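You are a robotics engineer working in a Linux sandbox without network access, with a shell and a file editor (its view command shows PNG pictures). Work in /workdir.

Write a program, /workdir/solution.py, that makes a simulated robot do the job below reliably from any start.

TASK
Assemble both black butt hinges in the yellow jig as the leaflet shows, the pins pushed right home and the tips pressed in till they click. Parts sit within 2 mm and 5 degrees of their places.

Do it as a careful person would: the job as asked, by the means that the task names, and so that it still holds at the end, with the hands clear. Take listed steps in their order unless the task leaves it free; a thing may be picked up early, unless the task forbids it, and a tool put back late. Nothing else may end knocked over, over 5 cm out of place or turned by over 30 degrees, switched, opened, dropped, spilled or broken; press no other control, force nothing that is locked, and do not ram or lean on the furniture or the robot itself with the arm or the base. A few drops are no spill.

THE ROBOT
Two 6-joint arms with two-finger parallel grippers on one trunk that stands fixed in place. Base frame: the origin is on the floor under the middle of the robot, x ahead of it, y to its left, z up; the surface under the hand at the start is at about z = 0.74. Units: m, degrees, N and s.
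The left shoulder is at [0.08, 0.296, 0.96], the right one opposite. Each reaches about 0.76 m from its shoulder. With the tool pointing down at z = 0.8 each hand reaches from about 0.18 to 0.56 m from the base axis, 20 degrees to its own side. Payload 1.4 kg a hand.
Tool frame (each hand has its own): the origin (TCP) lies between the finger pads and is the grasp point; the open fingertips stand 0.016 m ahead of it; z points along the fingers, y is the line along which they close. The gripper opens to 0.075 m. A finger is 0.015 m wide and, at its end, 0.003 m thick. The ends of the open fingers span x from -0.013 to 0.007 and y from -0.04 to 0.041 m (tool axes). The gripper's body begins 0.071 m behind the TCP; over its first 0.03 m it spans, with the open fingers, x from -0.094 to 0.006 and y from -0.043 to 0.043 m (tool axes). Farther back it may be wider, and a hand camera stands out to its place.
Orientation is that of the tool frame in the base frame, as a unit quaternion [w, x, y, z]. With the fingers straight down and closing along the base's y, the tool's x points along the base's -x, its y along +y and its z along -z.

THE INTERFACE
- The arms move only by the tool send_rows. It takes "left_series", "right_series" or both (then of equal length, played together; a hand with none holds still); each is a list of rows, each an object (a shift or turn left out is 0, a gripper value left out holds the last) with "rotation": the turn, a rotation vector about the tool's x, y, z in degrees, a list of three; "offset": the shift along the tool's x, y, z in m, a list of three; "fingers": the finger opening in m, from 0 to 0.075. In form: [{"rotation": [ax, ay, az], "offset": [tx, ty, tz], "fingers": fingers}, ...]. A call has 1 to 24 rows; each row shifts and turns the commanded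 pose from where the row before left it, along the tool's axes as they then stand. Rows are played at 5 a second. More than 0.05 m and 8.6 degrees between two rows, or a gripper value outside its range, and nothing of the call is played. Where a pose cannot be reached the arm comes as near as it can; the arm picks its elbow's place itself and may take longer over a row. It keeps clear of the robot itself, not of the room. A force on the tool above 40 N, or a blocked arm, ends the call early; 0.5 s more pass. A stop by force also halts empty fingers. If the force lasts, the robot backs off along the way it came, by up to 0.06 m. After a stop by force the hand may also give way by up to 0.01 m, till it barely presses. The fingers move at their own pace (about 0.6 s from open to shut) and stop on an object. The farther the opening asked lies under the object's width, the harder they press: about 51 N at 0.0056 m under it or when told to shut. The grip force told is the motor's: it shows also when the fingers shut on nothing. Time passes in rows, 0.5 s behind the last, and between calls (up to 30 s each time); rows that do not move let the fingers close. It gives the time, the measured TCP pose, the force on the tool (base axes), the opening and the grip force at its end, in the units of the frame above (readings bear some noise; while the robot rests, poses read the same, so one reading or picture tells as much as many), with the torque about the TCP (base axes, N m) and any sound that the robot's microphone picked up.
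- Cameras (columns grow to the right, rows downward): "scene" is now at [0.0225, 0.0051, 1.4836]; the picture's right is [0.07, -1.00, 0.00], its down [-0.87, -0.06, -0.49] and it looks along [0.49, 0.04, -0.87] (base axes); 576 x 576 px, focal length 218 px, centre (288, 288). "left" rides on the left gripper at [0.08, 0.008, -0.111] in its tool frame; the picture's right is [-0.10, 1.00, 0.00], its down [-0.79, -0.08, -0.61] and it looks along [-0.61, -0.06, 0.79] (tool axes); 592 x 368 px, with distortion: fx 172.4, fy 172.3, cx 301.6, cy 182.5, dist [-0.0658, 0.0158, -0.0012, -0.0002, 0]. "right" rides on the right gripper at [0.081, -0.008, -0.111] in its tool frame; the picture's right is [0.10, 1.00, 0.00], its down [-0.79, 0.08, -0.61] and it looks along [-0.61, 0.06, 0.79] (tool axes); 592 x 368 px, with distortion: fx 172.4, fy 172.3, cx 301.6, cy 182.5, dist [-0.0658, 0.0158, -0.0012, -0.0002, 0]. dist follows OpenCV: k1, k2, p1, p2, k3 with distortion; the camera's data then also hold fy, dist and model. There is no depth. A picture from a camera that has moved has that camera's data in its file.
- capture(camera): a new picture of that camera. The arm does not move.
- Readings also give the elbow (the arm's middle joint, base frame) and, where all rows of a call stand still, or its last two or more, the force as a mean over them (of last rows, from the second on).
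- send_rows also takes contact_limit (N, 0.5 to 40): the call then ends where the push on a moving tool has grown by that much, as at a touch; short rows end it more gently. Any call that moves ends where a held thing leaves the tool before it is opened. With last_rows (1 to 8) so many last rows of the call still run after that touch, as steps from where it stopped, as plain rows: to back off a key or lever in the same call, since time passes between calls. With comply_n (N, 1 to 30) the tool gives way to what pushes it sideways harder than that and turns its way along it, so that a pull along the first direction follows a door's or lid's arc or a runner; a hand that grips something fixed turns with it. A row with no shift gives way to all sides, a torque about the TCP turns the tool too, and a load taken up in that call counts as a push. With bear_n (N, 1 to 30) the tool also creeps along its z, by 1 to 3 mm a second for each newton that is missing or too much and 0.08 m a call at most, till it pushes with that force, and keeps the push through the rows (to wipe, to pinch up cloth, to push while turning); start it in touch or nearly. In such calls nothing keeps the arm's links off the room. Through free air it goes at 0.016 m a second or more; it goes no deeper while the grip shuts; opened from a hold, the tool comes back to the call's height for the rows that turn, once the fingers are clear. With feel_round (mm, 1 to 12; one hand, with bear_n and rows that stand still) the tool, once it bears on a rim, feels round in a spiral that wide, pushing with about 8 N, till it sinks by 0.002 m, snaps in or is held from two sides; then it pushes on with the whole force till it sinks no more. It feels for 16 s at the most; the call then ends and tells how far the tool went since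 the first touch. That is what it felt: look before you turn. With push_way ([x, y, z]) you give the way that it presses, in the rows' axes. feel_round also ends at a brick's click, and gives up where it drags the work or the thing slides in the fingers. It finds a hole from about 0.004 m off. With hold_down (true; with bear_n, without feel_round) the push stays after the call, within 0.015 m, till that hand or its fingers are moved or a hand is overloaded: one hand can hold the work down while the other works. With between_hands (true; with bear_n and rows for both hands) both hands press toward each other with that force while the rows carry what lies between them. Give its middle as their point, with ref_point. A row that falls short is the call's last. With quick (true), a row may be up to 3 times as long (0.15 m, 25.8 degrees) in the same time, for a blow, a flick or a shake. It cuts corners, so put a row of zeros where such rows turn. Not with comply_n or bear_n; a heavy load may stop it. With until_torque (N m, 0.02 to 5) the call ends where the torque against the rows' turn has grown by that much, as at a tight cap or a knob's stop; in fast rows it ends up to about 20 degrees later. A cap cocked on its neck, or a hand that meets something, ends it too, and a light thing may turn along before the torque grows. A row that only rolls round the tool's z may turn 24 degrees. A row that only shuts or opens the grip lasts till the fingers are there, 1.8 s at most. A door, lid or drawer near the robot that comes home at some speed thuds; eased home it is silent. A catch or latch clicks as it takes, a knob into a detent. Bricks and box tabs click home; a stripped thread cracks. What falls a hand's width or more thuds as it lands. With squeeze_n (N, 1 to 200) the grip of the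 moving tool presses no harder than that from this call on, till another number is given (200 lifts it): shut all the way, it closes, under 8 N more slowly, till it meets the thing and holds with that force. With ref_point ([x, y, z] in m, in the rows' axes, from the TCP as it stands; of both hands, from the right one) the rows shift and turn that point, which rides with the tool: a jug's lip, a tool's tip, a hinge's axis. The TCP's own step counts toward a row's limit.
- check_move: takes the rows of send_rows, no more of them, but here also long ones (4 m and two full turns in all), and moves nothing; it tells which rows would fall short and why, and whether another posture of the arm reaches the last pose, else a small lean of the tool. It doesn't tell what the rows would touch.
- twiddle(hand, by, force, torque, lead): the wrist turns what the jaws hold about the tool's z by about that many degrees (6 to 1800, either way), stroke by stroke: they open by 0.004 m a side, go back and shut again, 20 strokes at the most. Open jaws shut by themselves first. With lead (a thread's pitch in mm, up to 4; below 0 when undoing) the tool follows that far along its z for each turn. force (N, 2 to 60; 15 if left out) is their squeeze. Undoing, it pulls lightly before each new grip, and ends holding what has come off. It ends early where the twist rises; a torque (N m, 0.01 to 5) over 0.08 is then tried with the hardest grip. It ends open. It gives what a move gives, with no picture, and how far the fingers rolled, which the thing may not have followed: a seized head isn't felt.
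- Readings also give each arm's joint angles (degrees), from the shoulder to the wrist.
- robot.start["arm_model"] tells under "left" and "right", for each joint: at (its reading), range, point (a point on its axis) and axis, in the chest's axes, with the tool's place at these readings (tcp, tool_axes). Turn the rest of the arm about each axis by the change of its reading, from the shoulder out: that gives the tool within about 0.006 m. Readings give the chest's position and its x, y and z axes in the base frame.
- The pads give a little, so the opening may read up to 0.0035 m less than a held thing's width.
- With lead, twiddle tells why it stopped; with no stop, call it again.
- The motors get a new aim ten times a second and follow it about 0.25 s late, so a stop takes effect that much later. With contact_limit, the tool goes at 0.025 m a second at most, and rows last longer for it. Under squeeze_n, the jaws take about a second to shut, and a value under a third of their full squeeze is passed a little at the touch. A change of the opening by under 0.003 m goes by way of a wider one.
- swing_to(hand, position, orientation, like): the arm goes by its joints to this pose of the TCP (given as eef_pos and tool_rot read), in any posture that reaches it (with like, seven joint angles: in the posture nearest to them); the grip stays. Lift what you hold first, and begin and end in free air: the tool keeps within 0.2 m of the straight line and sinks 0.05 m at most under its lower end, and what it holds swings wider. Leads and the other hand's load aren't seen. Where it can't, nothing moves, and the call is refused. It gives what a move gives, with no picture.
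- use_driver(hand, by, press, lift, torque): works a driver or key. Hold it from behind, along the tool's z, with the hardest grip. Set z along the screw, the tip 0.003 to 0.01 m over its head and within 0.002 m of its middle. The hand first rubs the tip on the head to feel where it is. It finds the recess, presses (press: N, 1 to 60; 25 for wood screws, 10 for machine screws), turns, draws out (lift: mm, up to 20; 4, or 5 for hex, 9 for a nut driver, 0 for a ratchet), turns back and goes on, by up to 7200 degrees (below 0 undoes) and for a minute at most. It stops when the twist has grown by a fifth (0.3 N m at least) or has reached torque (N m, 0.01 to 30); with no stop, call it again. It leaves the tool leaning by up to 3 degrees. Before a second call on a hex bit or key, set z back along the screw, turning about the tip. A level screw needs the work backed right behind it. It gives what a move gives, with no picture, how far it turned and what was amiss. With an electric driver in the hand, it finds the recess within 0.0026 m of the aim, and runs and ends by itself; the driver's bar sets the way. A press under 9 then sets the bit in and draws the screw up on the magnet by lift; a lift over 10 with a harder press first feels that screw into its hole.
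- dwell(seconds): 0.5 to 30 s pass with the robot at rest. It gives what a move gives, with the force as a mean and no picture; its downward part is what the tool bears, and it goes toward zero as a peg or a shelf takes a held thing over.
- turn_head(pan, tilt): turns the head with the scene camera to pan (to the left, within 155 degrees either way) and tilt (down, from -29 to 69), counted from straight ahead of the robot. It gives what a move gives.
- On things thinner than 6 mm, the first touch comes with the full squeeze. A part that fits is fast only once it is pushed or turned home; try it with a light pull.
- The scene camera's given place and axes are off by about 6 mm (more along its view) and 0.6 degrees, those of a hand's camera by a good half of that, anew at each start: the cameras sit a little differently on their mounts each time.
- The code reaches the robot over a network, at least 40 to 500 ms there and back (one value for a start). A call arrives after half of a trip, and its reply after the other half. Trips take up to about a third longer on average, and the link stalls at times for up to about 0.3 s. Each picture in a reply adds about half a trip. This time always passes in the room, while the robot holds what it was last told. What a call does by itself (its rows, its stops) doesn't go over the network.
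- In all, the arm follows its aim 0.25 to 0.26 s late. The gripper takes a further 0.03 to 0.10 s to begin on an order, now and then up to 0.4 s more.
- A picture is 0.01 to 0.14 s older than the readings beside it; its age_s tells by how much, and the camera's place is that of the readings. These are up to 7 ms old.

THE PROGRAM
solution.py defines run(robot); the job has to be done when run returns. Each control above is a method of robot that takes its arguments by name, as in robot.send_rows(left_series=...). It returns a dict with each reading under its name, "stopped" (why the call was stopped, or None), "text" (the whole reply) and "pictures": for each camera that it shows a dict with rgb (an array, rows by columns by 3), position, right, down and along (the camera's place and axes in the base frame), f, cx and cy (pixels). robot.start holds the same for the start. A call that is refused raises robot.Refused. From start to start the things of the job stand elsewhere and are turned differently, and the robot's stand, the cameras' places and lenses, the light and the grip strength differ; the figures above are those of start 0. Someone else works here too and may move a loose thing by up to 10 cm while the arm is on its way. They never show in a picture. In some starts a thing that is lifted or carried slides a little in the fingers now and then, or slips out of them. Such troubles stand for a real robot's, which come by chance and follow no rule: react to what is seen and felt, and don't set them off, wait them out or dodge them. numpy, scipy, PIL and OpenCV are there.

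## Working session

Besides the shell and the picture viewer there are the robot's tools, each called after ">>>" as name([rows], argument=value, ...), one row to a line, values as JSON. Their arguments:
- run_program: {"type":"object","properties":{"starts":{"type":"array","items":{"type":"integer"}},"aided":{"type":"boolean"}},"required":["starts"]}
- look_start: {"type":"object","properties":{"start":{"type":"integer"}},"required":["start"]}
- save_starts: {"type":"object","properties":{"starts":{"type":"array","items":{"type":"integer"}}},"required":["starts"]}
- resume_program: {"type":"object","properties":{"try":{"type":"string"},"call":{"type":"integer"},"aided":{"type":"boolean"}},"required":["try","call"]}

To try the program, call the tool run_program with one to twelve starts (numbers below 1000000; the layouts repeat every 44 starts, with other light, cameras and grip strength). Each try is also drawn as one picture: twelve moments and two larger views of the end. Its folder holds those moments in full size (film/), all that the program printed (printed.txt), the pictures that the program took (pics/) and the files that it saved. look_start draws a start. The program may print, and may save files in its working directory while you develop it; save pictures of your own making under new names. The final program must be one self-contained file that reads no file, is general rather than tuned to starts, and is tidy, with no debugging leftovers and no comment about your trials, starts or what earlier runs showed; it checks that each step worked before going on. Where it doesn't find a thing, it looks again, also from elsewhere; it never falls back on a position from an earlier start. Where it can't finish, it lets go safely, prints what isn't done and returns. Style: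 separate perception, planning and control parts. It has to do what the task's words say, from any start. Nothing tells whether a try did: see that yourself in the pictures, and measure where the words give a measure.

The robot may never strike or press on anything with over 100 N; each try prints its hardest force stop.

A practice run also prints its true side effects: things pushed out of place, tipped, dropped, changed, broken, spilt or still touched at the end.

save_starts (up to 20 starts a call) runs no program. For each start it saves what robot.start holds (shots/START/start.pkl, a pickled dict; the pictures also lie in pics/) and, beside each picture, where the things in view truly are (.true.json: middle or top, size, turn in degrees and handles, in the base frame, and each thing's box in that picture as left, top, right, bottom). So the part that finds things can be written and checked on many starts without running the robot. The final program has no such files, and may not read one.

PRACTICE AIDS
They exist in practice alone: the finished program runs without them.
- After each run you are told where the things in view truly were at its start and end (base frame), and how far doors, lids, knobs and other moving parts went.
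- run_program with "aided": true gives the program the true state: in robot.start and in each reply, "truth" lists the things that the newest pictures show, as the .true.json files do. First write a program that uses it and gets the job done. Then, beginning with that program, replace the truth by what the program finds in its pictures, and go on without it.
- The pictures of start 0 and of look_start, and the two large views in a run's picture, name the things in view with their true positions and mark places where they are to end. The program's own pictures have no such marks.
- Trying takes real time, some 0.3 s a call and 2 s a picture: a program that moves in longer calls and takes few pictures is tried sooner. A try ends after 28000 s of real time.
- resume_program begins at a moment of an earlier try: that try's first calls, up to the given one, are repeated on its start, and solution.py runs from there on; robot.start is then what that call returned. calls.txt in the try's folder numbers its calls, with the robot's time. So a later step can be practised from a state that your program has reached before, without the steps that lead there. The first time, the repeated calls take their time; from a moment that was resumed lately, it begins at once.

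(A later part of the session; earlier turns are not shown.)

```bash
cd /workdir && cat src/g_job.py
```

```text
# ======================================================================================
# The job: what lies where
# ======================================================================================

HOLDERS = {LEAF3: TRAY, LEAF2: TRAY, PIN: PIN_RACK, TIP: TIP_RACK}
LEAVES = (LEAF3, LEAF2)
ATTEMPTS = 4
CLEAR_Z = TABLE_Z + 55 * MM         # nothing on the table but the leaflet stands this high


class Bench:
    """What is known of the table, kept up to date from the pictures."""

    def __init__(self, fixtures):
        self.fixtures, self.loose, self.placed = fixtures, [], []

    def scene(self):
        return [*self.fixtures.values(), *self.loose, *self.placed]

    def look(self, arm, unknowns=()):
        """Takes a picture, and finds in it the tool's true pose and the poses of the unknowns."""
        picture, unknowns = arm.capture(), list(unknowns)
        tool = arm.tool
        covariance = arm.error.predict(arm.angles, arm.travel)[1] + spread(0.7, 0.4) ** 2
        anchor = min(self.fixtures.values(), key=lambda body: body.distances(tool[None, :3, 3])[0])
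        scene = [body for body in self.scene() if np.linalg.norm(body.pose[:3, 3] - tool[:3, 3]) < 0.42]
        if arm.held:
            arm.held.pose = tool @ arm.hold
            unknowns.append(in_hand(arm.held, tool))
            scene.append(arm.held)
        hand = Body("hand", hand_shape(arm.gap, 1.0), tool)
        for doubt in (1, 2, 3):
            view = View(picture, Unknown(hand.at(tool), doubt * np.linalg.cholesky(covariance)), arm.mount, scene)
            view.unknowns = unknowns
            view.register([anchor])
            if view.support(anchor) > 0.45 or view.outlines[anchor].weight.sum() < 20:
                break
        else:
            raise Trouble(f"the {anchor.name} is not where the {arm.name} camera should see it")
        view.measure([anchor], unknowns)
        tool = view.carrier.body.pose
        arm.error.learn(arm.angles, arm.travel, twist_between(arm.reading, tool), view.covariance)
        if arm.held:
            arm.hold = inverse(tool) @ arm.held.pose
        return view

    def survey(self, arm, names, point):
        """Looks down on a spot and renews the list of the loose parts of these kinds around it."""
        travel(arm, overhead(arm.kinematics, point, 0.24), fingers=OPEN)
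        self.loose = [part for part in self.loose if part.name not in names]
        view = self.look(arm)
        self.loose += find_parts(view, names, self.fixtures, point, point[2])


def in_hand(part, tool):
    """A held part may have slid and swivelled between the pads."""
    across, along = tool[:3, 1], part.pose[:3, 1]
    axes = np.column_stack([across, along, np.cross(across, along)])
    pivot = part.pose[:3, 3] + along * ((apply(tool, (0, 0, 12 * MM)) - part.pose[:3, 3]) @ along)
    roll = 2.0 if part.name in (LEAF3, LEAF2) else 0.01
    return Unknown(part, spread(np.array([0.3, 1.2, 1.2]), np.array([2.0, roll, 0.5]), axes), pivot, held=True)


def raised(arm, tool):
    """The pose lifted, where needed, till the fingers and what they hold clear all on the table."""
    points = apply(tool, np.concatenate([solid.corners for solid in hand_shape(arm.gap)[:4]]))
    if arm.held:
        points = np.r_[points, arm.held.at(tool @ arm.hold).corners()]
    return shifted(tool, max(CLEAR_Z - points[:, 2].min(), 0) * Z)


def travel(arm, goal, **options):
    """Goes up, then across to over the goal."""
    above = raised(arm, arm.tool)
    if above[2, 3] > arm.tool[2, 3] + 4 * MM:
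        arm.reach(above, within=5, step=12 * MM)
    arm.reach(raised(arm, goal), within=4, **options)


# ======================================================================================
# The job: the steps
# ======================================================================================

def find(bench, arm, name, seat):
    """A loose part of that kind, with a grip for it and the pose in which it is to arrive."""
    holder = bench.fixtures[HOLDERS[name]].pose[:3, 3]
    spots = [part.pose[:3, 3] for part in bench.loose if part.name == name and part.strayed]
    spots += [holder + shift for shift in np.array([(0, 0, 0), (-0.1, 0.08, 0), (-0.1, -0.08, 0), (0.05, 0, 0)])]
    for spot in spots:
        bench.survey(arm, LEAVES if name in LEAVES else (name,), np.r_[spot[:2], TABLE_Z + 22 * MM])
        for part in sorted((part for part in bench.loose if part.name == name),
                           key=lambda part: np.linalg.norm(part.pose[:3, 3] - seat[:3, 3])):
            try:
                return part, *plan_transfer(arm.kinematics, arm.side, part, seat)
            except Trouble as trouble:
                print(trouble)
    raise Trouble(f"no {name} is to be found")


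def take(bench, arm, part, grip):
    """Grips a loose part and lifts it."""
    travel(arm, part.pose @ grip, fingers=26 * MM)
    for height, slack in ((3 * MM, 3.0), (0.0, 1.0)):
        view = bench.look(arm, [lying(part, slack, slack)])
        if view.support(part) < 0.4:
            raise Trouble(f"the {part.name} is not where it was")
        arm.reach(shifted(part.pose @ grip, height * Z), within=(1.5, 1.2, 1.5 if height else 0.6), tries=6, step=8 * MM)
    arm.fingers(0.0)
    if not 8 * MM < arm.gap < 15 * MM:
        raise Trouble(f"the fingers did not close on the {part.name}")
    tool = arm.tool
    hold = inverse(tool) @ part.pose
    hold[1, 3] = 0
    hold[:3, :3] = rot(np.cross(hold[:3, 1], unit(hold[:3, 1] * [1, 0, 1]))) @ hold[:3, :3]
    bench.loose.remove(part)
    arm.held, arm.hold = part, hold
    arm.reach(raised(arm, tool), within=5, step=10 * MM)
    bench.look(arm)


def let_go(bench, arm, place):
    """Opens the fingers on a part that is taken to be in its place."""
    arm.fingers(22 * MM)
    part, arm.held = arm.held, None
    part.pose = place
    bench.placed.append(part)
    return part


def approaches(bench, arm, arrival, way, clear, offsets, point=(0, 0, 0)):
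    """Lines the held part up, clear short of its arrival, once for each offset; yields the tool's goal."""
    def tool_for(aim, short):
        return shifted(aim, -short * way) @ inverse(arm.hold)

    travel(arm, tool_for(arrival, clear + 6 * MM))
    bench.look(arm)
    for offset in offsets:
        aim = shifted(arrival, np.array(offset) * MM)
        arm.reach(tool_for(aim, clear + 4 * MM), within=1.5, step=6 * MM)
        bench.look(arm)
        arm.reach(tool_for(aim, clear + 1 * MM), within=1 + np.abs(way), step=4 * MM)
        bench.look(arm)
        arm.settle(tool_for(aim, clear), within=0.6 + np.abs(way), tries=10, point=apply(arm.hold, point))
        yield tool_for(aim, 0)
    raise Trouble(f"the {arm.held.name} does not go into its place")


LEAF_OFFSETS = [(0, 0, 0), (0, 0, 0), (0, 1.5, 0), (0, -1.5, 0), (-1.5, 0, 0), (1.5, 0, 0)]
BORE_OFFSETS = [(0, 0, 0), (0, 0, 0), (0, 0, -1.3), (0, 0, 1.3), (1.3, 0, 0), (-1.3, 0, 0), (0, 0, -2.6), (0, 0, 2.6)]


def lay_leaf(bench, arm, seat, arrival):
    for goal in approaches(bench, arm, arrival, -Z, 15 * MM, LEAF_OFFSETS):
        arm.feed(goal, -Z, 0.5 * MM, 6 * MM, 0.4)
        if arm.short(goal, -Z) < 3 * MM:
            break
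    leaf = let_go(bench, arm, seat)
    check_leaf(bench, arm, leaf, seat)


def check_leaf(bench, arm, leaf, seat):
    travel(arm, close_view(arm.kinematics, arm.side, seat, 0.16), fingers=OPEN)
    view = bench.look(arm, [Unknown(leaf, spread(np.array([2, 1.5, 1.5]), np.array([1.5, 4, 1.5])))])
    off = np.abs(leaf.corners() - leaf.at(seat).corners()).max(axis=0)
    if view.support(leaf) < 0.6 or np.any(off > np.array([2, 2, 3]) * MM):
        bench.placed.remove(leaf)
        bench.loose.append(leaf)
        leaf.strayed = True
        raise Trouble(f"the {leaf.name} does not lie flat in its nest")
    leaf.pose = shifted(seat, np.clip(leaf.pose[0, 3] - seat[0, 3], -0.6 * MM, 0.6 * MM) * X)


def insert_pin(bench, arm, seat, arrival):
    way = arrival[:3, 1]
    for goal in approaches(bench, arm, arrival, way, PIN_LENGTH + 2 * MM, BORE_OFFSETS, PIN_LENGTH * Y):
        if arm.feed(goal, way, PIN_LENGTH - 8 * MM, 9 * MM, 0.5):
            break
    for nudge in ((0, 0, 0), (0, 0, -3), (3, 0, 3), (-6, 0, 0), (3, 0, 3)):
        arm.play([shifted(arm.command, np.array(nudge) * MM)])
        if arm.feed(goal, way, 9 * MM, 18 * MM, 0.2):
            break
        arm.play([shifted(arm.command, -20 * MM * way)], step=5 * MM)
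    else:
        raise Trouble("the pin jams in the knuckles")
    bench.look(arm)
    push_home(bench, arm, let_go(bench, arm, arm.held.pose), seat)


def insert_tip(bench, arm, seat, arrival):
    way, clicks = -arrival[:3, 1], arm.clicks
    for goal in approaches(bench, arm, arrival, way, STEM_LENGTH + 3 * MM, BORE_OFFSETS, -STEM_LENGTH * Y):
        arm.feed(goal, way, 2 * MM, 7 * MM, 0.5)
        press(arm, way, arm.hold[:3, 3], 18, lambda: arm.clicks > clicks)
        if arm.clicks > clicks:
            break
    push_home(bench, arm, let_go(bench, arm, shifted(seat, -1 * MM * way)), seat)


def press(arm, way, point, force, done=lambda: False):
    """Raises the push step by step up to the force, or till it is done, and takes it back."""
    start = arm.command
    for _ in range(round(force / 3)):
        if done():
            break
        arm.push(3 * way, point)
    arm.play([start], step=8 * MM)


def push_home(bench, arm, part, seat):
    """Pushes a pin or tip home with the edges of the nearly shut fingers."""
    way = -arm.side * seat[:3, 1]
    goal, touch = plan_push(arm.kinematics, arm.side, seat)
    out = max((seat[:3, 3] - part.pose[:3, 3]) @ way, 0)
    for force in (9, 15, 18):
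        travel(arm, shifted(goal, -(out + 9 * MM) * way), fingers=3 * MM)
        bench.look(arm)
        arm.reach(shifted(goal, -(out + 8 * MM) * way), within=(1, 2, 1.5), step=8 * MM)
        arm.feed(goal, way, -3 * MM, 9 * MM, 0.6)
        press(arm, way, touch, force - 3)
        arm.reach(shifted(goal, -7 * MM * way), within=4, step=8 * MM)
        part.pose = seat
        out = measure_head(bench, arm, seat)
        if out < 1.1 * MM:
            return
    raise Trouble(f"the {part.name} stays {out / MM:.0f} mm short of home")


def measure_head(bench, arm, seat):
    travel(arm, close_view(arm.kinematics, arm.side, seat, 0.135), fingers=OPEN)
    return head_gap(bench.look(arm).picture, seat[:3, 3], arm.side * seat[:3, 1])


def seat_of(bench, nest, name):
    along = {PIN: -HINGE_HALF_LENGTH, TIP: HINGE_HALF_LENGTH}.get(name, 0)
    return bench.fixtures[JIG].pose @ pose(nest + along * Y)


def stand_by(bench, arm):
    """Takes the hand away from the jig, to over its holder."""
    holder = bench.fixtures[TIP_RACK if arm.side > 0 else PIN_RACK]
    travel(arm, overhead(arm.kinematics, holder.pose[:3, 3] + 22 * MM * Z, 0.24), fingers=OPEN)


def put_in(bench, arm, name, seat):
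    for _ in range(ATTEMPTS):
        try:
            part, grip, arrival = find(bench, arm, name, seat)
            take(bench, arm, part, grip)
            return {PIN: insert_pin, TIP: insert_tip}.get(name, lay_leaf)(bench, arm, seat, arrival)
        except Trouble as trouble:
            print(f"{name}: {trouble}")
            if arm.held and arm.gap > 8 * MM:
                raise
            if arm.held:
                arm.held.pose, arm.held.strayed = arm.tool @ arm.hold, True
                bench.loose.append(arm.held)
                arm.held = None
            arm.fingers(26 * MM)
    raise Trouble(f"the {name} could not be put in")


def get_ready(robot):
    """Parks the arms, finds the fixtures, and calibrates the hand cameras."""
    arms = [Arm(robot, name) for name in ("left", "right")]
    for arm in arms:
        shots = [(Picture(robot.start["pictures"][arm.name]), arm.gap)]
        arm.swing(pose((0.27, arm.side * 0.4, 0.97), DOWN))
        shots.append((arm.capture(), arm.gap))
        arm.mount = calibrate(inverse(arm.reading) @ shots[-1][0].pose, shots)
    return Bench(find_fixtures(Picture(robot.capture(camera="scene")["pictures"]["scene"]))), *arms


def run(robot):
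    bench, left, right = get_ready(robot)
    for nest in NESTS:
        for name in (LEAF3, LEAF2, PIN, TIP):
            arm = right if name == PIN else left
            put_in(bench, arm, name, seat_of(bench, nest, name))
            if name in (LEAF2, PIN):
                stand_by(bench, arm)
    stand_by(bench, left)
```

```bash
cd /workdir && cat dev/harness.py dev/full.py dev/build.py dev/show.py; ls runs; ls runs/017_start0; cat runs/017_start0/notes.txt | head -150
```

```text
# ---------------------------------------------------------------- dev harness
import pickle, time, traceback
LOOKS, CALLS, NOTES = [], [], []
U = np.array([1000] * 3 + [1 / DEG] * 3)
np.set_printoptions(suppress=True, linewidth=200)
def say(*a):
    print(*a)
def fmt(v, n=1):
    return '[' + ' '.join(f'{x:.{n}f}' for x in np.ravel(v)) + ']'
class Spy:
    def __init__(s, robot):
        s.r = robot; s.start = robot.start; s.Refused = robot.Refused; s.n = 0; s.shot = None; s.t = 0
    def __getattr__(s, name):
        def f(**k):
            r = getattr(s.r, name)(**k); s.n += 1; s.t = r.get('t', s.t)
            if name == 'capture': s.shot = r['pictures'][k['camera']]
            CALLS.append((s.n, name, k, {a: b for a, b in r.items() if a != 'pictures'}))
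            if r.get('stopped'): print(f'   !! call {s.n} stopped: {r["stopped"]}')
            for key in r:
                if 'sound' in key or 'heard' in key: print(f'   ** call {s.n} {key}: {r[key]}')
            return r
        return f
_look = Bench.look
def look(self, arm, unknowns=(), **k):
    unknowns = list(unknowns); tool0 = arm.tool; hold0 = arm.hold; t0 = time.process_time()
    cov = arm.error.predict(arm.angles, arm.travel)[1]
    before = [u.body.pose for u in unknowns]
    scene0 = [(b.name, b.pose) for b in self.scene()]
    rec = dict(arm=arm.name, tool0=tool0, cov=cov, mount=arm.mount, gap=arm.gap, reading=arm.reading, command=arm.command, angles=arm.angles, travel=arm.travel,
               scene0=scene0, held=arm.held and (arm.held.name, hold0), unknowns=[(u.body.name, u.mean, u.root, u.pivot) for u in unknowns],
               where=traceback.extract_stack(limit=2)[0].name, force=arm.force)
    LOOKS.append(rec)
    try:
        view = _look(self, arm, unknowns, **k)
    finally:
        rec['shot'] = arm.robot.shot; rec['call'] = arm.robot.n
    rec['tool'] = view.carrier.body.pose; rec['scene'] = [(b.name, b.pose) for b in view.scene[:-1]]
    rec['fitted'] = [(b.name, b.pose) for b in view.outlines]; rec['post'] = view.covariance
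    s = f'L{len(LOOKS)-1} c{arm.robot.n} {rec["where"]} {arm.name[0]} surprise{fmt(twist_between(tool0, rec["tool"]) * U)} sup ' + ' '.join(f'{view.support(b):.2f}/{o.weight.sum():.0f}' for b, o in view.outlines.items())
    for u, p in zip(unknowns, before): s += f' moved{fmt(twist_between(p, u.body.pose) * U)}'
    if arm.held: s += f' slid{fmt(twist_between(rec["tool"] @ hold0, arm.held.pose) * U)}'
    jig = self.fixtures[JIG].pose
    for b in [u.body for u in unknowns] + ([arm.held] if arm.held else []):
        own = inverse(jig) @ b.pose
        if np.abs(own[:2, 3]).max() < 0.17:
            nest = NESTS[np.argmin(np.abs(NESTS[:, 0] - own[0, 3]))]
            s += f' injig{fmt(twist_between(pose(nest), own) * U)}'
    rec['line'] = s; say(s + f' {time.process_time() - t0:.1f}s')
    return view
Bench.look = look
def state_of(bench, arms):
    return dict(fixtures={n: b.pose for n, b in bench.fixtures.items()}, loose=[(b.name, b.pose) for b in bench.loose], placed=[(b.name, b.pose) for b in bench.placed],
                arms=[dict(kin=a.kinematics.__dict__, err={k: v for k, v in a.error.__dict__.items() if k != 'kinematics'}, held=a.held and (a.held.name, a.held.pose),
                           rest={k: v for k, v in a.__dict__.items() if k not in ('robot', 'kinematics', 'error', 'held', 'reply')}) for a in arms])
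STATES = {}
def checkpoint(name, bench, arms):
    STATES[name] = pickle.dumps(state_of(bench, arms)); say(f'== checkpoint {name} at call {arms[0].robot.n} t={arms[0].robot.t}')
def restore(robot, blob):
    st = pickle.loads(blob); bench = Bench({n: body_of(n, p) for n, p in st['fixtures'].items()})
    bench.loose = [body_of(*b) for b in st['loose']]; bench.placed = [body_of(*b) for b in st['placed']]; arms = []
    for d in st['arms']:
        a = Arm.__new__(Arm); a.__dict__.update(d['rest']); a.robot = robot
        a.kinematics = Kinematics.__new__(Kinematics); a.kinematics.__dict__.update(d['kin'])
        a.error = ArmError(a.kinematics); a.error.__dict__.update(d['err']); a.held = d['held'] and body_of(*d['held']); arms.append(a)
    return bench, *arms
def guarded(body):
    def run(robot):
        try:
            body(Spy(robot))
        except Exception:
            print(traceback.format_exc()[-1200:])
        finally:
            pickle.dump(dict(looks=LOOKS, calls=CALLS, states=STATES, notes=NOTES), open('log.pkl', 'wb'))
    return run
_run, _feed, _head_gap, _put_in, _push, _plan, _survey = run, Arm.feed, head_gap, put_in, Arm.push, plan_transfer, Bench.survey
SUM = []
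def feed(self, goal, way, till, slack, steer):
    n = self.robot.n; ok = _feed(self, goal, way, till, slack, steer)
    say(f'   feed {ok} c{n}-{self.robot.n} short {self.short(goal, way) / MM:.1f} till {till / MM:.1f} miss', fmt(twist_between(goal, self.tool) * U), 'F', fmt(self.force), 'lead', fmt(twist_between(self.reading, self.command) * U, 0))
    SUM.append(f'{self.short(goal, way) / MM:.0f}' + ('' if ok else '!'))
    return ok
def push(self, force, point):
    _push(self, force, point); say('   push F', fmt(self.force), self.reply.get('heard') or '')
    if self.reply.get('heard'): SUM.append(f'{self.reply["heard"]}@{abs(self.force[1]):.0f}N')
def head_gap(*a):
    g = _head_gap(*a); say(f'   gap {g / MM:.2f}'); SUM.append(f'gap{g / MM:.1f}'); return g
def plan_transfer(kin, side, part, seat):
    grip, arrival = _plan(kin, side, part, seat); z = grip[:3, 2]; z2 = (inverse(seat) @ arrival @ grip)[:3, 2]
    t = f'(s{np.arcsin(abs(z[1])) / DEG:.0f} l{np.arctan2(z[0], -z[2]) / DEG:.0f}>{np.arctan2(z2[0], -z2[2]) / DEG:.0f})'
    say('   plan', t, f'strain {kin.strain(part.pose @ grip):.1f} {kin.strain(arrival @ grip):.1f}'); SUM.append(t); return grip, arrival
def survey(self, arm, names, point):
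    _survey(self, arm, names, point)
    for b in self.loose:
        if b.name in names: say('   see', b.name, fmt((inverse(self.fixtures[HOLDERS[b.name]].pose) @ b.pose)[:3, 3] * 1000), round(heading(b.pose) / DEG, 1))
def put_in(bench, arm, name, seat):
    say(f'=== {name} c{arm.robot.n} t={arm.robot.t}'); SUM.append('|' + name[:3]); _put_in(bench, arm, name, seat)
_print = print
def say(*a): NOTES.append(' '.join(map(str, a)))
def print(*a):
    say('>>', *a); SUM.append('<<' + ' '.join(map(str, a))[-400:] + '>>') if not str(a[0]).startswith('   **') else None
Arm.feed, Arm.push, Bench.survey = feed, push, survey
@guarded
def _go(robot): _run(robot)
def run(robot):
    _go(robot); open('notes.txt', 'w').write('\n'.join(NOTES) + '\n'); _print(' '.join(SUM))
# usage: build.py [experiment.py [run_dir checkpoint]] | final
import sys, base64, zlib; sys.path.insert(0,'/workdir/dev')
from lib import *
s=source()
if sys.argv[1]!='final':
    s+=open('/workdir/dev/harness.py').read()
    if len(sys.argv)>2:
        blob=pickle.load(open(sys.argv[2]+'/log.pkl','rb'))['states'][sys.argv[3]]
        st=pickle.loads(blob)
        s+='\nimport base64, zlib\nBLOB=zlib.decompress(base64.b64decode(%r))\n'%base64.b64encode(zlib.compress(blob)).decode()
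    s+='\n'+open(sys.argv[1]).read()
open('/workdir/solution.py','w').write(s); compile(s,'solution.py','exec'); print(len(s))
# usage: show.py run_dir scale looks... [-c x0,y0,x1,y1] [-n]: overlays of fitted looks
import sys; sys.path.insert(0,'/workdir/dev')
from lib import *
globals().update({k:v for k,v in load_src(PARTS[:4]).items() if k[:2]!='__'})
a=sys.argv[1:]; crop=None; bare='-n' in a
if bare: a.remove('-n')
if '-c' in a: i=a.index('-c'); crop=tuple(map(int,a[i+1].split(','))); a=a[:i]+a[i+2:]
d=glob.glob(f'/workdir/runs/{a[0]}*')[0]
L=pickle.load(open(d+'/log.pkl','rb'))['looks']; ims=[]
for i in map(int,a[2:]):
    r=L[i]; p=Picture(r['shot']); tool=r.get('tool',r['tool0']); p.pose=tool@r['mount']
    scene=[body_of(*b) for b in r.get('scene',r['scene0'])]+[Body('hand',hand_shape(r['gap'],1.),tool)]
    outs=[Outline(p,body_of(*b),scene) for b in r.get('fitted',r['scene0'])]
    for o in outs: o.match(p,2)
    ims.append(label(overlay(p,[] if bare else outs,float(a[1]),crop or ((0,0,592,250) if bare else None)),f"L{i} {r['where']}"))
tile(ims)
002_start1
005_start0
006_start0
007_start34
008_start0
009_start13
010_start0
011_start0
012_start0
013_start0
014_start0
015_start0
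016_start0
017_start0
017_start1
calls.txt
film
film.png
log.pkl
notes.txt
pics
printed.txt
solution.py
=== three-knuckle leaf c5 t=3.3
L0 c7 survey l surprise[-10.2 -16.7 -0.6 -0.0 0.7 -1.2] sup 0.99/218 0.1s
   see three-knuckle leaf [21.9 -66.8 24.5] 1.2
   see three-knuckle leaf [21.8 66.8 24.5] 1.4
   see two-knuckle leaf [-25.4 -67.2 24.5] 0.8
   see two-knuckle leaf [-25.6 67.1 24.5] 1.3
   plan (s10 l12>12) strain 0.0 0.0
L1 c9 take l surprise[2.2 -2.2 1.1 0.8 -0.6 -0.2] sup 0.99/285 0.93/80 moved[0.1 -0.1 -0.0 0.0 0.0 -0.2] 0.2s
L2 c13 take l surprise[0.3 -0.8 1.0 -0.2 -0.2 -0.2] sup 0.99/262 0.93/94 moved[-0.0 -0.1 -0.0 0.0 0.0 0.0] 0.2s
L3 c20 take l surprise[-0.6 -0.4 -0.6 -0.3 0.1 0.1] sup 1.00/199 0.92/93 slid[-0.0 -0.0 0.1 -0.1 0.2 -0.0] 0.1s
L4 c24 approaches l surprise[11.3 8.7 -2.9 0.5 -0.0 -0.7] sup 0.64/545 0.93/93 slid[0.1 -0.2 -0.1 0.1 0.0 0.0] injig[12.5 9.1 29.5 0.4 -0.4 -0.7] 0.3s
L5 c26 approaches l surprise[0.8 1.2 -0.2 0.1 -0.0 -0.1] sup 0.62/578 0.95/93 slid[0.0 0.1 0.2 0.0 0.1 -0.0] injig[1.8 2.2 18.3 0.5 0.2 -0.4] 0.2s
L6 c33 approaches l surprise[-0.2 -0.3 -0.7 0.2 0.1 -0.1] sup 0.62/631 0.95/93 slid[0.7 0.2 -2.7 0.9 3.5 0.1] injig[0.9 0.0 12.2 1.1 3.3 -0.1] 0.3s
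   feed False c35-41 short 9.3 till 0.5 miss [1.8 0.4 9.3 -0.3 -0.4 0.2] F [-1.4 0.4 -0.4] lead [3 -4 3 -0 -1 -0]
L7 c46 approaches l surprise[0.7 1.3 0.6 -0.1 -0.1 -0.0] sup 0.62/572 0.94/96 slid[0.1 -0.2 -0.4 0.0 -0.4 0.0] injig[0.5 -0.3 19.3 -0.0 -0.4 -0.1] 0.3s
L8 c51 approaches l surprise[-0.2 -0.0 0.2 0.1 -0.2 -0.1] sup 0.61/579 0.93/95 slid[-0.0 0.0 -0.1 0.1 -0.2 0.0] injig[-0.0 -0.9 17.5 0.0 -0.3 -0.2] 0.3s
   feed True c52-61 short -0.5 till 0.5 miss [-0.5 -0.7 -0.5 -0.1 -0.0 0.2] F [1.3 -1.4 0.9] lead [4 -1 1 -0 -1 -0]
L9 c66 check_leaf l surprise[0.6 -3.0 -1.2 1.6 -0.2 0.1] sup 0.57/528 0.87/119 moved[-0.4 -2.7 -1.0 1.2 -1.1 -0.1] injig[-0.4 -2.7 -1.0 1.2 -1.1 -0.1] 0.3s
>> three-knuckle leaf: the three-knuckle leaf does not lie flat in its nest
L10 c69 survey l surprise[-0.5 3.1 -2.3 -0.5 0.1 -1.3] sup 0.77/389 0.1s
   see three-knuckle leaf [50.2 -295.2 30.5] 0.0
   plan (s10 l12>12) strain 0.0 0.0
L11 c72 take l surprise[0.2 0.2 0.5 -0.2 -0.2 -0.0] sup 0.62/540 0.87/75 moved[0.4 0.3 -0.0 0.0 -0.0 -0.2] injig[-0.2 -0.4 -0.0 0.0 0.0 -0.2] 0.2s
L12 c75 take l surprise[0.8 0.6 0.4 -0.1 0.0 0.1] sup 0.63/629 0.92/85 moved[-0.2 0.1 -0.0 0.0 -0.0 -0.1] injig[-0.4 -0.4 -0.0 0.0 0.0 -0.4] 0.2s
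L13 c86 take l surprise[-0.9 -1.0 -0.2 -0.1 0.1 -0.3] sup 0.62/555 0.97/88 slid[0.2 0.5 -0.7 -0.2 0.7 0.1] injig[-5.0 -0.4 26.3 -0.2 1.5 -0.5] 0.3s
L14 c89 approaches l surprise[-0.5 -0.1 -0.4 -0.1 0.0 0.1] sup 0.65/545 0.95/95 slid[-0.0 0.1 0.2 0.1 0.0 -0.0] injig[0.4 0.5 33.6 0.1 -0.1 -0.1] 0.2s
L15 c92 approaches l surprise[0.1 -0.0 0.3 -0.1 -0.1 -0.0] sup 0.63/591 0.93/94 slid[-0.1 0.1 0.1 0.2 -0.1 -0.1] injig[0.2 0.9 20.2 -0.1 -0.4 0.1] 0.3s
L16 c95 approaches l surprise[-0.1 -0.3 0.4 -0.0 -0.1 -0.1] sup 0.61/610 0.94/87 slid[0.0 -0.1 -0.0 -0.1 0.1 0.1] injig[-0.2 0.3 15.4 -0.1 0.2 0.1] 0.3s
   feed False c95-105 short 2.5 till 0.5 miss [0.6 -0.5 2.5 -0.3 -0.2 0.1] F [-1.0 0.6 0.0] lead [3 -0 -3 0 -0 -0]
L17 c110 check_leaf l surprise[-0.9 -0.6 -0.8 0.7 -0.1 -0.0] sup 0.50/574 0.85/110 moved[-1.1 -2.5 -0.9 1.4 -1.3 -0.3] injig[-1.1 -2.5 -0.9 1.4 -1.3 -0.3] 0.3s
>> three-knuckle leaf: the three-knuckle leaf does not lie flat in its nest
L18 c113 survey l surprise[-0.0 0.1 0.8 -0.0 -0.0 0.1] sup 0.77/375 0.2s
   see three-knuckle leaf [49.7 -294.6 30.5] -0.1
   plan (s10 l12>12) strain 0.0 0.0
L19 c116 take l surprise[0.8 1.7 0.5 -0.1 0.0 0.1] sup 0.61/543 0.92/63 moved[0.1 -0.3 -0.0 0.0 -0.0 -0.4] injig[-1.0 -0.4 -0.0 0.0 -0.0 -0.6] 0.2s
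L20 c118 take l surprise[0.4 0.1 0.5 0.0 -0.1 0.1] sup 0.62/629 0.91/81 moved[0.1 0.0 -0.0 0.0 -0.0 0.1] injig[-0.9 -0.4 -0.0 0.0 -0.0 -0.5] 0.2s
L21 c124 take l surprise[-0.5 -0.4 -0.5 -0.0 0.0 -0.1] sup 0.64/533 0.93/82 slid[0.2 -0.4 -0.3 -0.0 0.4 0.2] injig[-4.3 -0.7 27.0 0.4 1.2 -0.6] 0.3s
L22 c127 approaches l surprise[-0.4 -0.6 -0.2 -0.1 0.0 -0.1] sup 0.62/549 0.95/94 slid[0.0 -0.0 0.1 -0.1 0.1 0.0] injig[-0.4 -2.6 32.8 -0.2 0.3 -0.4] 0.3s
L23 c131 approaches l surprise[0.1 -1.4 0.1 -0.1 -0.0 -0.2] sup 0.63/590 0.90/95 slid[-0.0 0.2 0.3 0.3 0.1 -0.1] injig[-0.3 -0.5 20.1 0.2 0.1 -0.1] 0.3s
L24 c134 approaches l surprise[-0.5 -0.3 -0.8 0.0 0.2 0.1] sup 0.61/619 0.92/94 slid[0.0 -0.2 -0.3 -0.2 -0.0 0.0] injig[-0.3 -0.1 13.9 -0.4 0.1 0.0] 0.3s
   feed False c134-143 short 3.1 till 0.5 miss [1.2 0.2 3.1 -0.1 -0.2 0.0] F [-1.2 -1.3 1.4] lead [4 -1 -3 -0 -1 0]
L25 c147 approaches l surprise[-0.1 0.6 -0.9 0.0 0.2 0.0] sup 0.62/591 0.92/93 slid[0.0 -0.1 -0.2 0.0 -0.2 -0.1] injig[0.3 -0.7 17.7 0.1 0.2 0.1] 0.3s
L26 c149 approaches l surprise[-0.1 -0.6 0.5 -0.0 0.0 -0.0] sup 0.62/591 0.91/78 slid[0.0 -0.0 -0.0 -0.0 0.0 0.0] injig[0.1 -0.5 17.1 -0.0 0.1 0.1] 0.3s
   feed False c151-155 short 13.9 till 0.5 miss [-0.1 0.2 13.9 0.0 -0.3 -0.3] F [0.8 -0.8 -0.3] lead [6 -3 4 -1 -1 0]
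L27 c161 approaches l surprise[-0.7 -1.0 -0.2 -0.1 0.1 -0.1] sup 0.63/584 0.91/95 slid[-0.0 0.1 0.1 0.2 0.1 -0.1] injig[0.0 0.4 19.6 0.1 0.1 -0.2] 0.3s
L28 c164 approaches l surprise[-0.0 -0.1 -0.1 -0.0 0.0 -0.1] sup 0.59/607 0.94/94 slid[0.0 -0.1 -0.2 -0.1 -0.1 0.0] injig[-1.0 1.1 16.1 -0.1 -0.0 -0.2] 0.3s
   feed False c173-182 short 4.5 till 0.5 miss [0.8 -0.7 4.5 -0.1 -0.1 -0.0] F [0.0 -0.7 -0.3] lead [4 0 -0 -0 -1 0]
L29 c186 approaches l surprise[0.4 1.1 -0.2 -0.1 0.1 0.2] sup 0.62/594 0.91/96 slid[-0.1 0.1 0.3 0.2 0.2 -0.1] injig[0.8 -0.6 19.1 -0.1 0.3 0.1] 0.3s
L30 c190 approaches l surprise[-0.0 0.1 0.0 -0.1 -0.0 0.0] sup 0.62/599 0.93/92 slid[0.0 0.0 -0.1 0.0 -0.1 0.0] injig[0.2 -1.7 17.3 0.0 -0.3 -0.3] 0.2s
   feed False c194-202 short 4.9 till 0.5 miss [1.2 1.2 4.9 -0.0 -0.0 -0.2] F [2.4 -1.3 -1.1] lead [3 -3 -1 -0 -1 -0]
L31 c207 approaches l surprise[-0.2 0.1 -0.4 -0.3 0.1 0.1] sup 0.62/591 0.90/78 slid[-0.0 -0.1 -0.1 -0.1 0.2 -0.0] injig[-1.2 -0.5 18.8 -0.2 0.2 0.0] 0.2s
L32 c209 approaches l surprise[0.2 0.4 -0.3 0.0 0.0 -0.2] sup 0.62/604 0.89/82 slid[0.0 -0.1 -0.1 -0.1 -0.1 0.0] injig[-1.0 -0.7 17.2 -0.5 -0.3 0.1] 0.2s
   feed True c214-222 short -0.6 till 0.5 miss [-0.4 -0.2 -0.6 -0.1 0.2 -0.0] F [-1.4 0.0 -1.2] lead [5 -2 3 -0 -1 -0]
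L33 c226 check_leaf l surprise[-0.7 -0.5 -0.7 0.5 -0.1 -0.0] sup 0.52/566 0.77/96 moved[-1.7 -2.5 -1.5 0.6 -0.3 0.0] injig[-1.7 -2.5 -1.5 0.6 -0.3 0.0] 0.3s
>> three-knuckle leaf: the three-knuckle leaf does not lie flat in its nest
L34 c229 survey l surprise[0.4 0.2 0.1 0.2 -0.3 -0.0] sup 0.79/372 0.2s
   see three-knuckle leaf [48.9 -295.0 30.5] 0.2
   plan (s10 l12>12) strain 0.0 0.0
L35 c232 take l surprise[0.4 1.0 0.6 -0.0 -0.0 0.1] sup 0.60/539 0.90/57 moved[0.0 0.3 -0.0 0.0 -0.0 -0.4] injig[-1.9 -0.2 -0.0 0.0 -0.0 -0.3] 0.3s
L36 c235 take l surprise[0.4 0.3 0.4 -0.0 -0.2 0.1] sup 0.63/629 0.86/68 moved[-0.1 0.1 -0.0 0.0 0.0 -0.1] injig[-2.0 -0.1 -0.0 0.0 0.0 -0.4] 0.3s
L37 c246 take l surprise[-0.8 -1.3 0.0 -0.1 0.1 -0.2] sup 0.64/545 0.95/83 slid[0.1 -0.0 -0.2 -0.1 0.8 0.1] injig[-5.7 0.3 27.1 0.1 1.5 -0.3] 0.3s
L38 c249 approaches l surprise[-0.6 -0.5 0.4 -0.1 0.0 -0.0] sup 0.64/546 0.93/94 slid[0.0 0.0 -0.0 -0.0 -0.1 -0.0] injig[-0.9 -1.2 33.3 -0.3 -0.2 -0.4] 0.2s
L39 c252 approaches l surprise[-0.0 -0.4 0.5 0.1 -0.1 -0.0] sup 0.62/585 0.94/95 slid[-0.0 0.2 0.2 0.2 -0.0 -0.0] injig[0.2 1.2 19.5 0.6 -0.1 0.2] 0.2s
L40 c254 approaches l surprise[0.2 0.7 -0.7 0.1 0.1 0.1] sup 0.63/595 0.94/94 slid[-0.0 0.1 0.1 0.1 0.1 -0.0] injig[1.1 0.0 16.7 0.1 -0.2 0.1] 0.4s
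   feed True c260-270 short -0.4 till 0.5 miss [0.6 0.4 -0.4 -0.1 -0.2 0.3] F [1.8 -1.9 1.0] lead [4 -2 1 -0 -1 0]
L41 c274 check_leaf l surprise[-0.4 -0.1 -0.5 0.4 -0.1 -0.0] sup 0.49/563 0.83/113 moved[0.2 -2.5 -1.3 0.9 -0.9 0.0] injig[0.2 -2.5 -1.3 0.9 -0.9 0.0] 0.3s
>> three-knuckle leaf: the three-knuckle leaf does not lie flat in its nest
>> Traceback (most recent call last):
  File "solution.py", line 1412, in run
    body(Spy(robot))
    ~~~~^^^^^^^^^^^^
  File "solution.py", line 1447, in _go
    def _go(robot): _run(robot)
                    ~~~~^^^^^^^
  File "solution.py", line 1338, in run
    put_in(bench, arm, name, seat_of(bench, nest, name))
    ~~~~~~^^^^^^^^^^^^^^^^^^^^^^^^^^^^^^^^^^^^^^^^^^^^^^
  File "solution.py", line 1440, in put_in
    say(f'=== {name} c{arm.robot.n} t={arm.robot.t}'); SUM.append('|' + name[:3]); _put_in(bench, arm, name, seat)
                                                                                   ~~~~~~~^^^^^^^^^^^^^^^^^^^^^^^^
  File "solution.py", line 1319, in put_in
    raise Trouble(f"the {name} could not be put in")
<run_path>.Trouble: the three-knuckle leaf could not be put in
```

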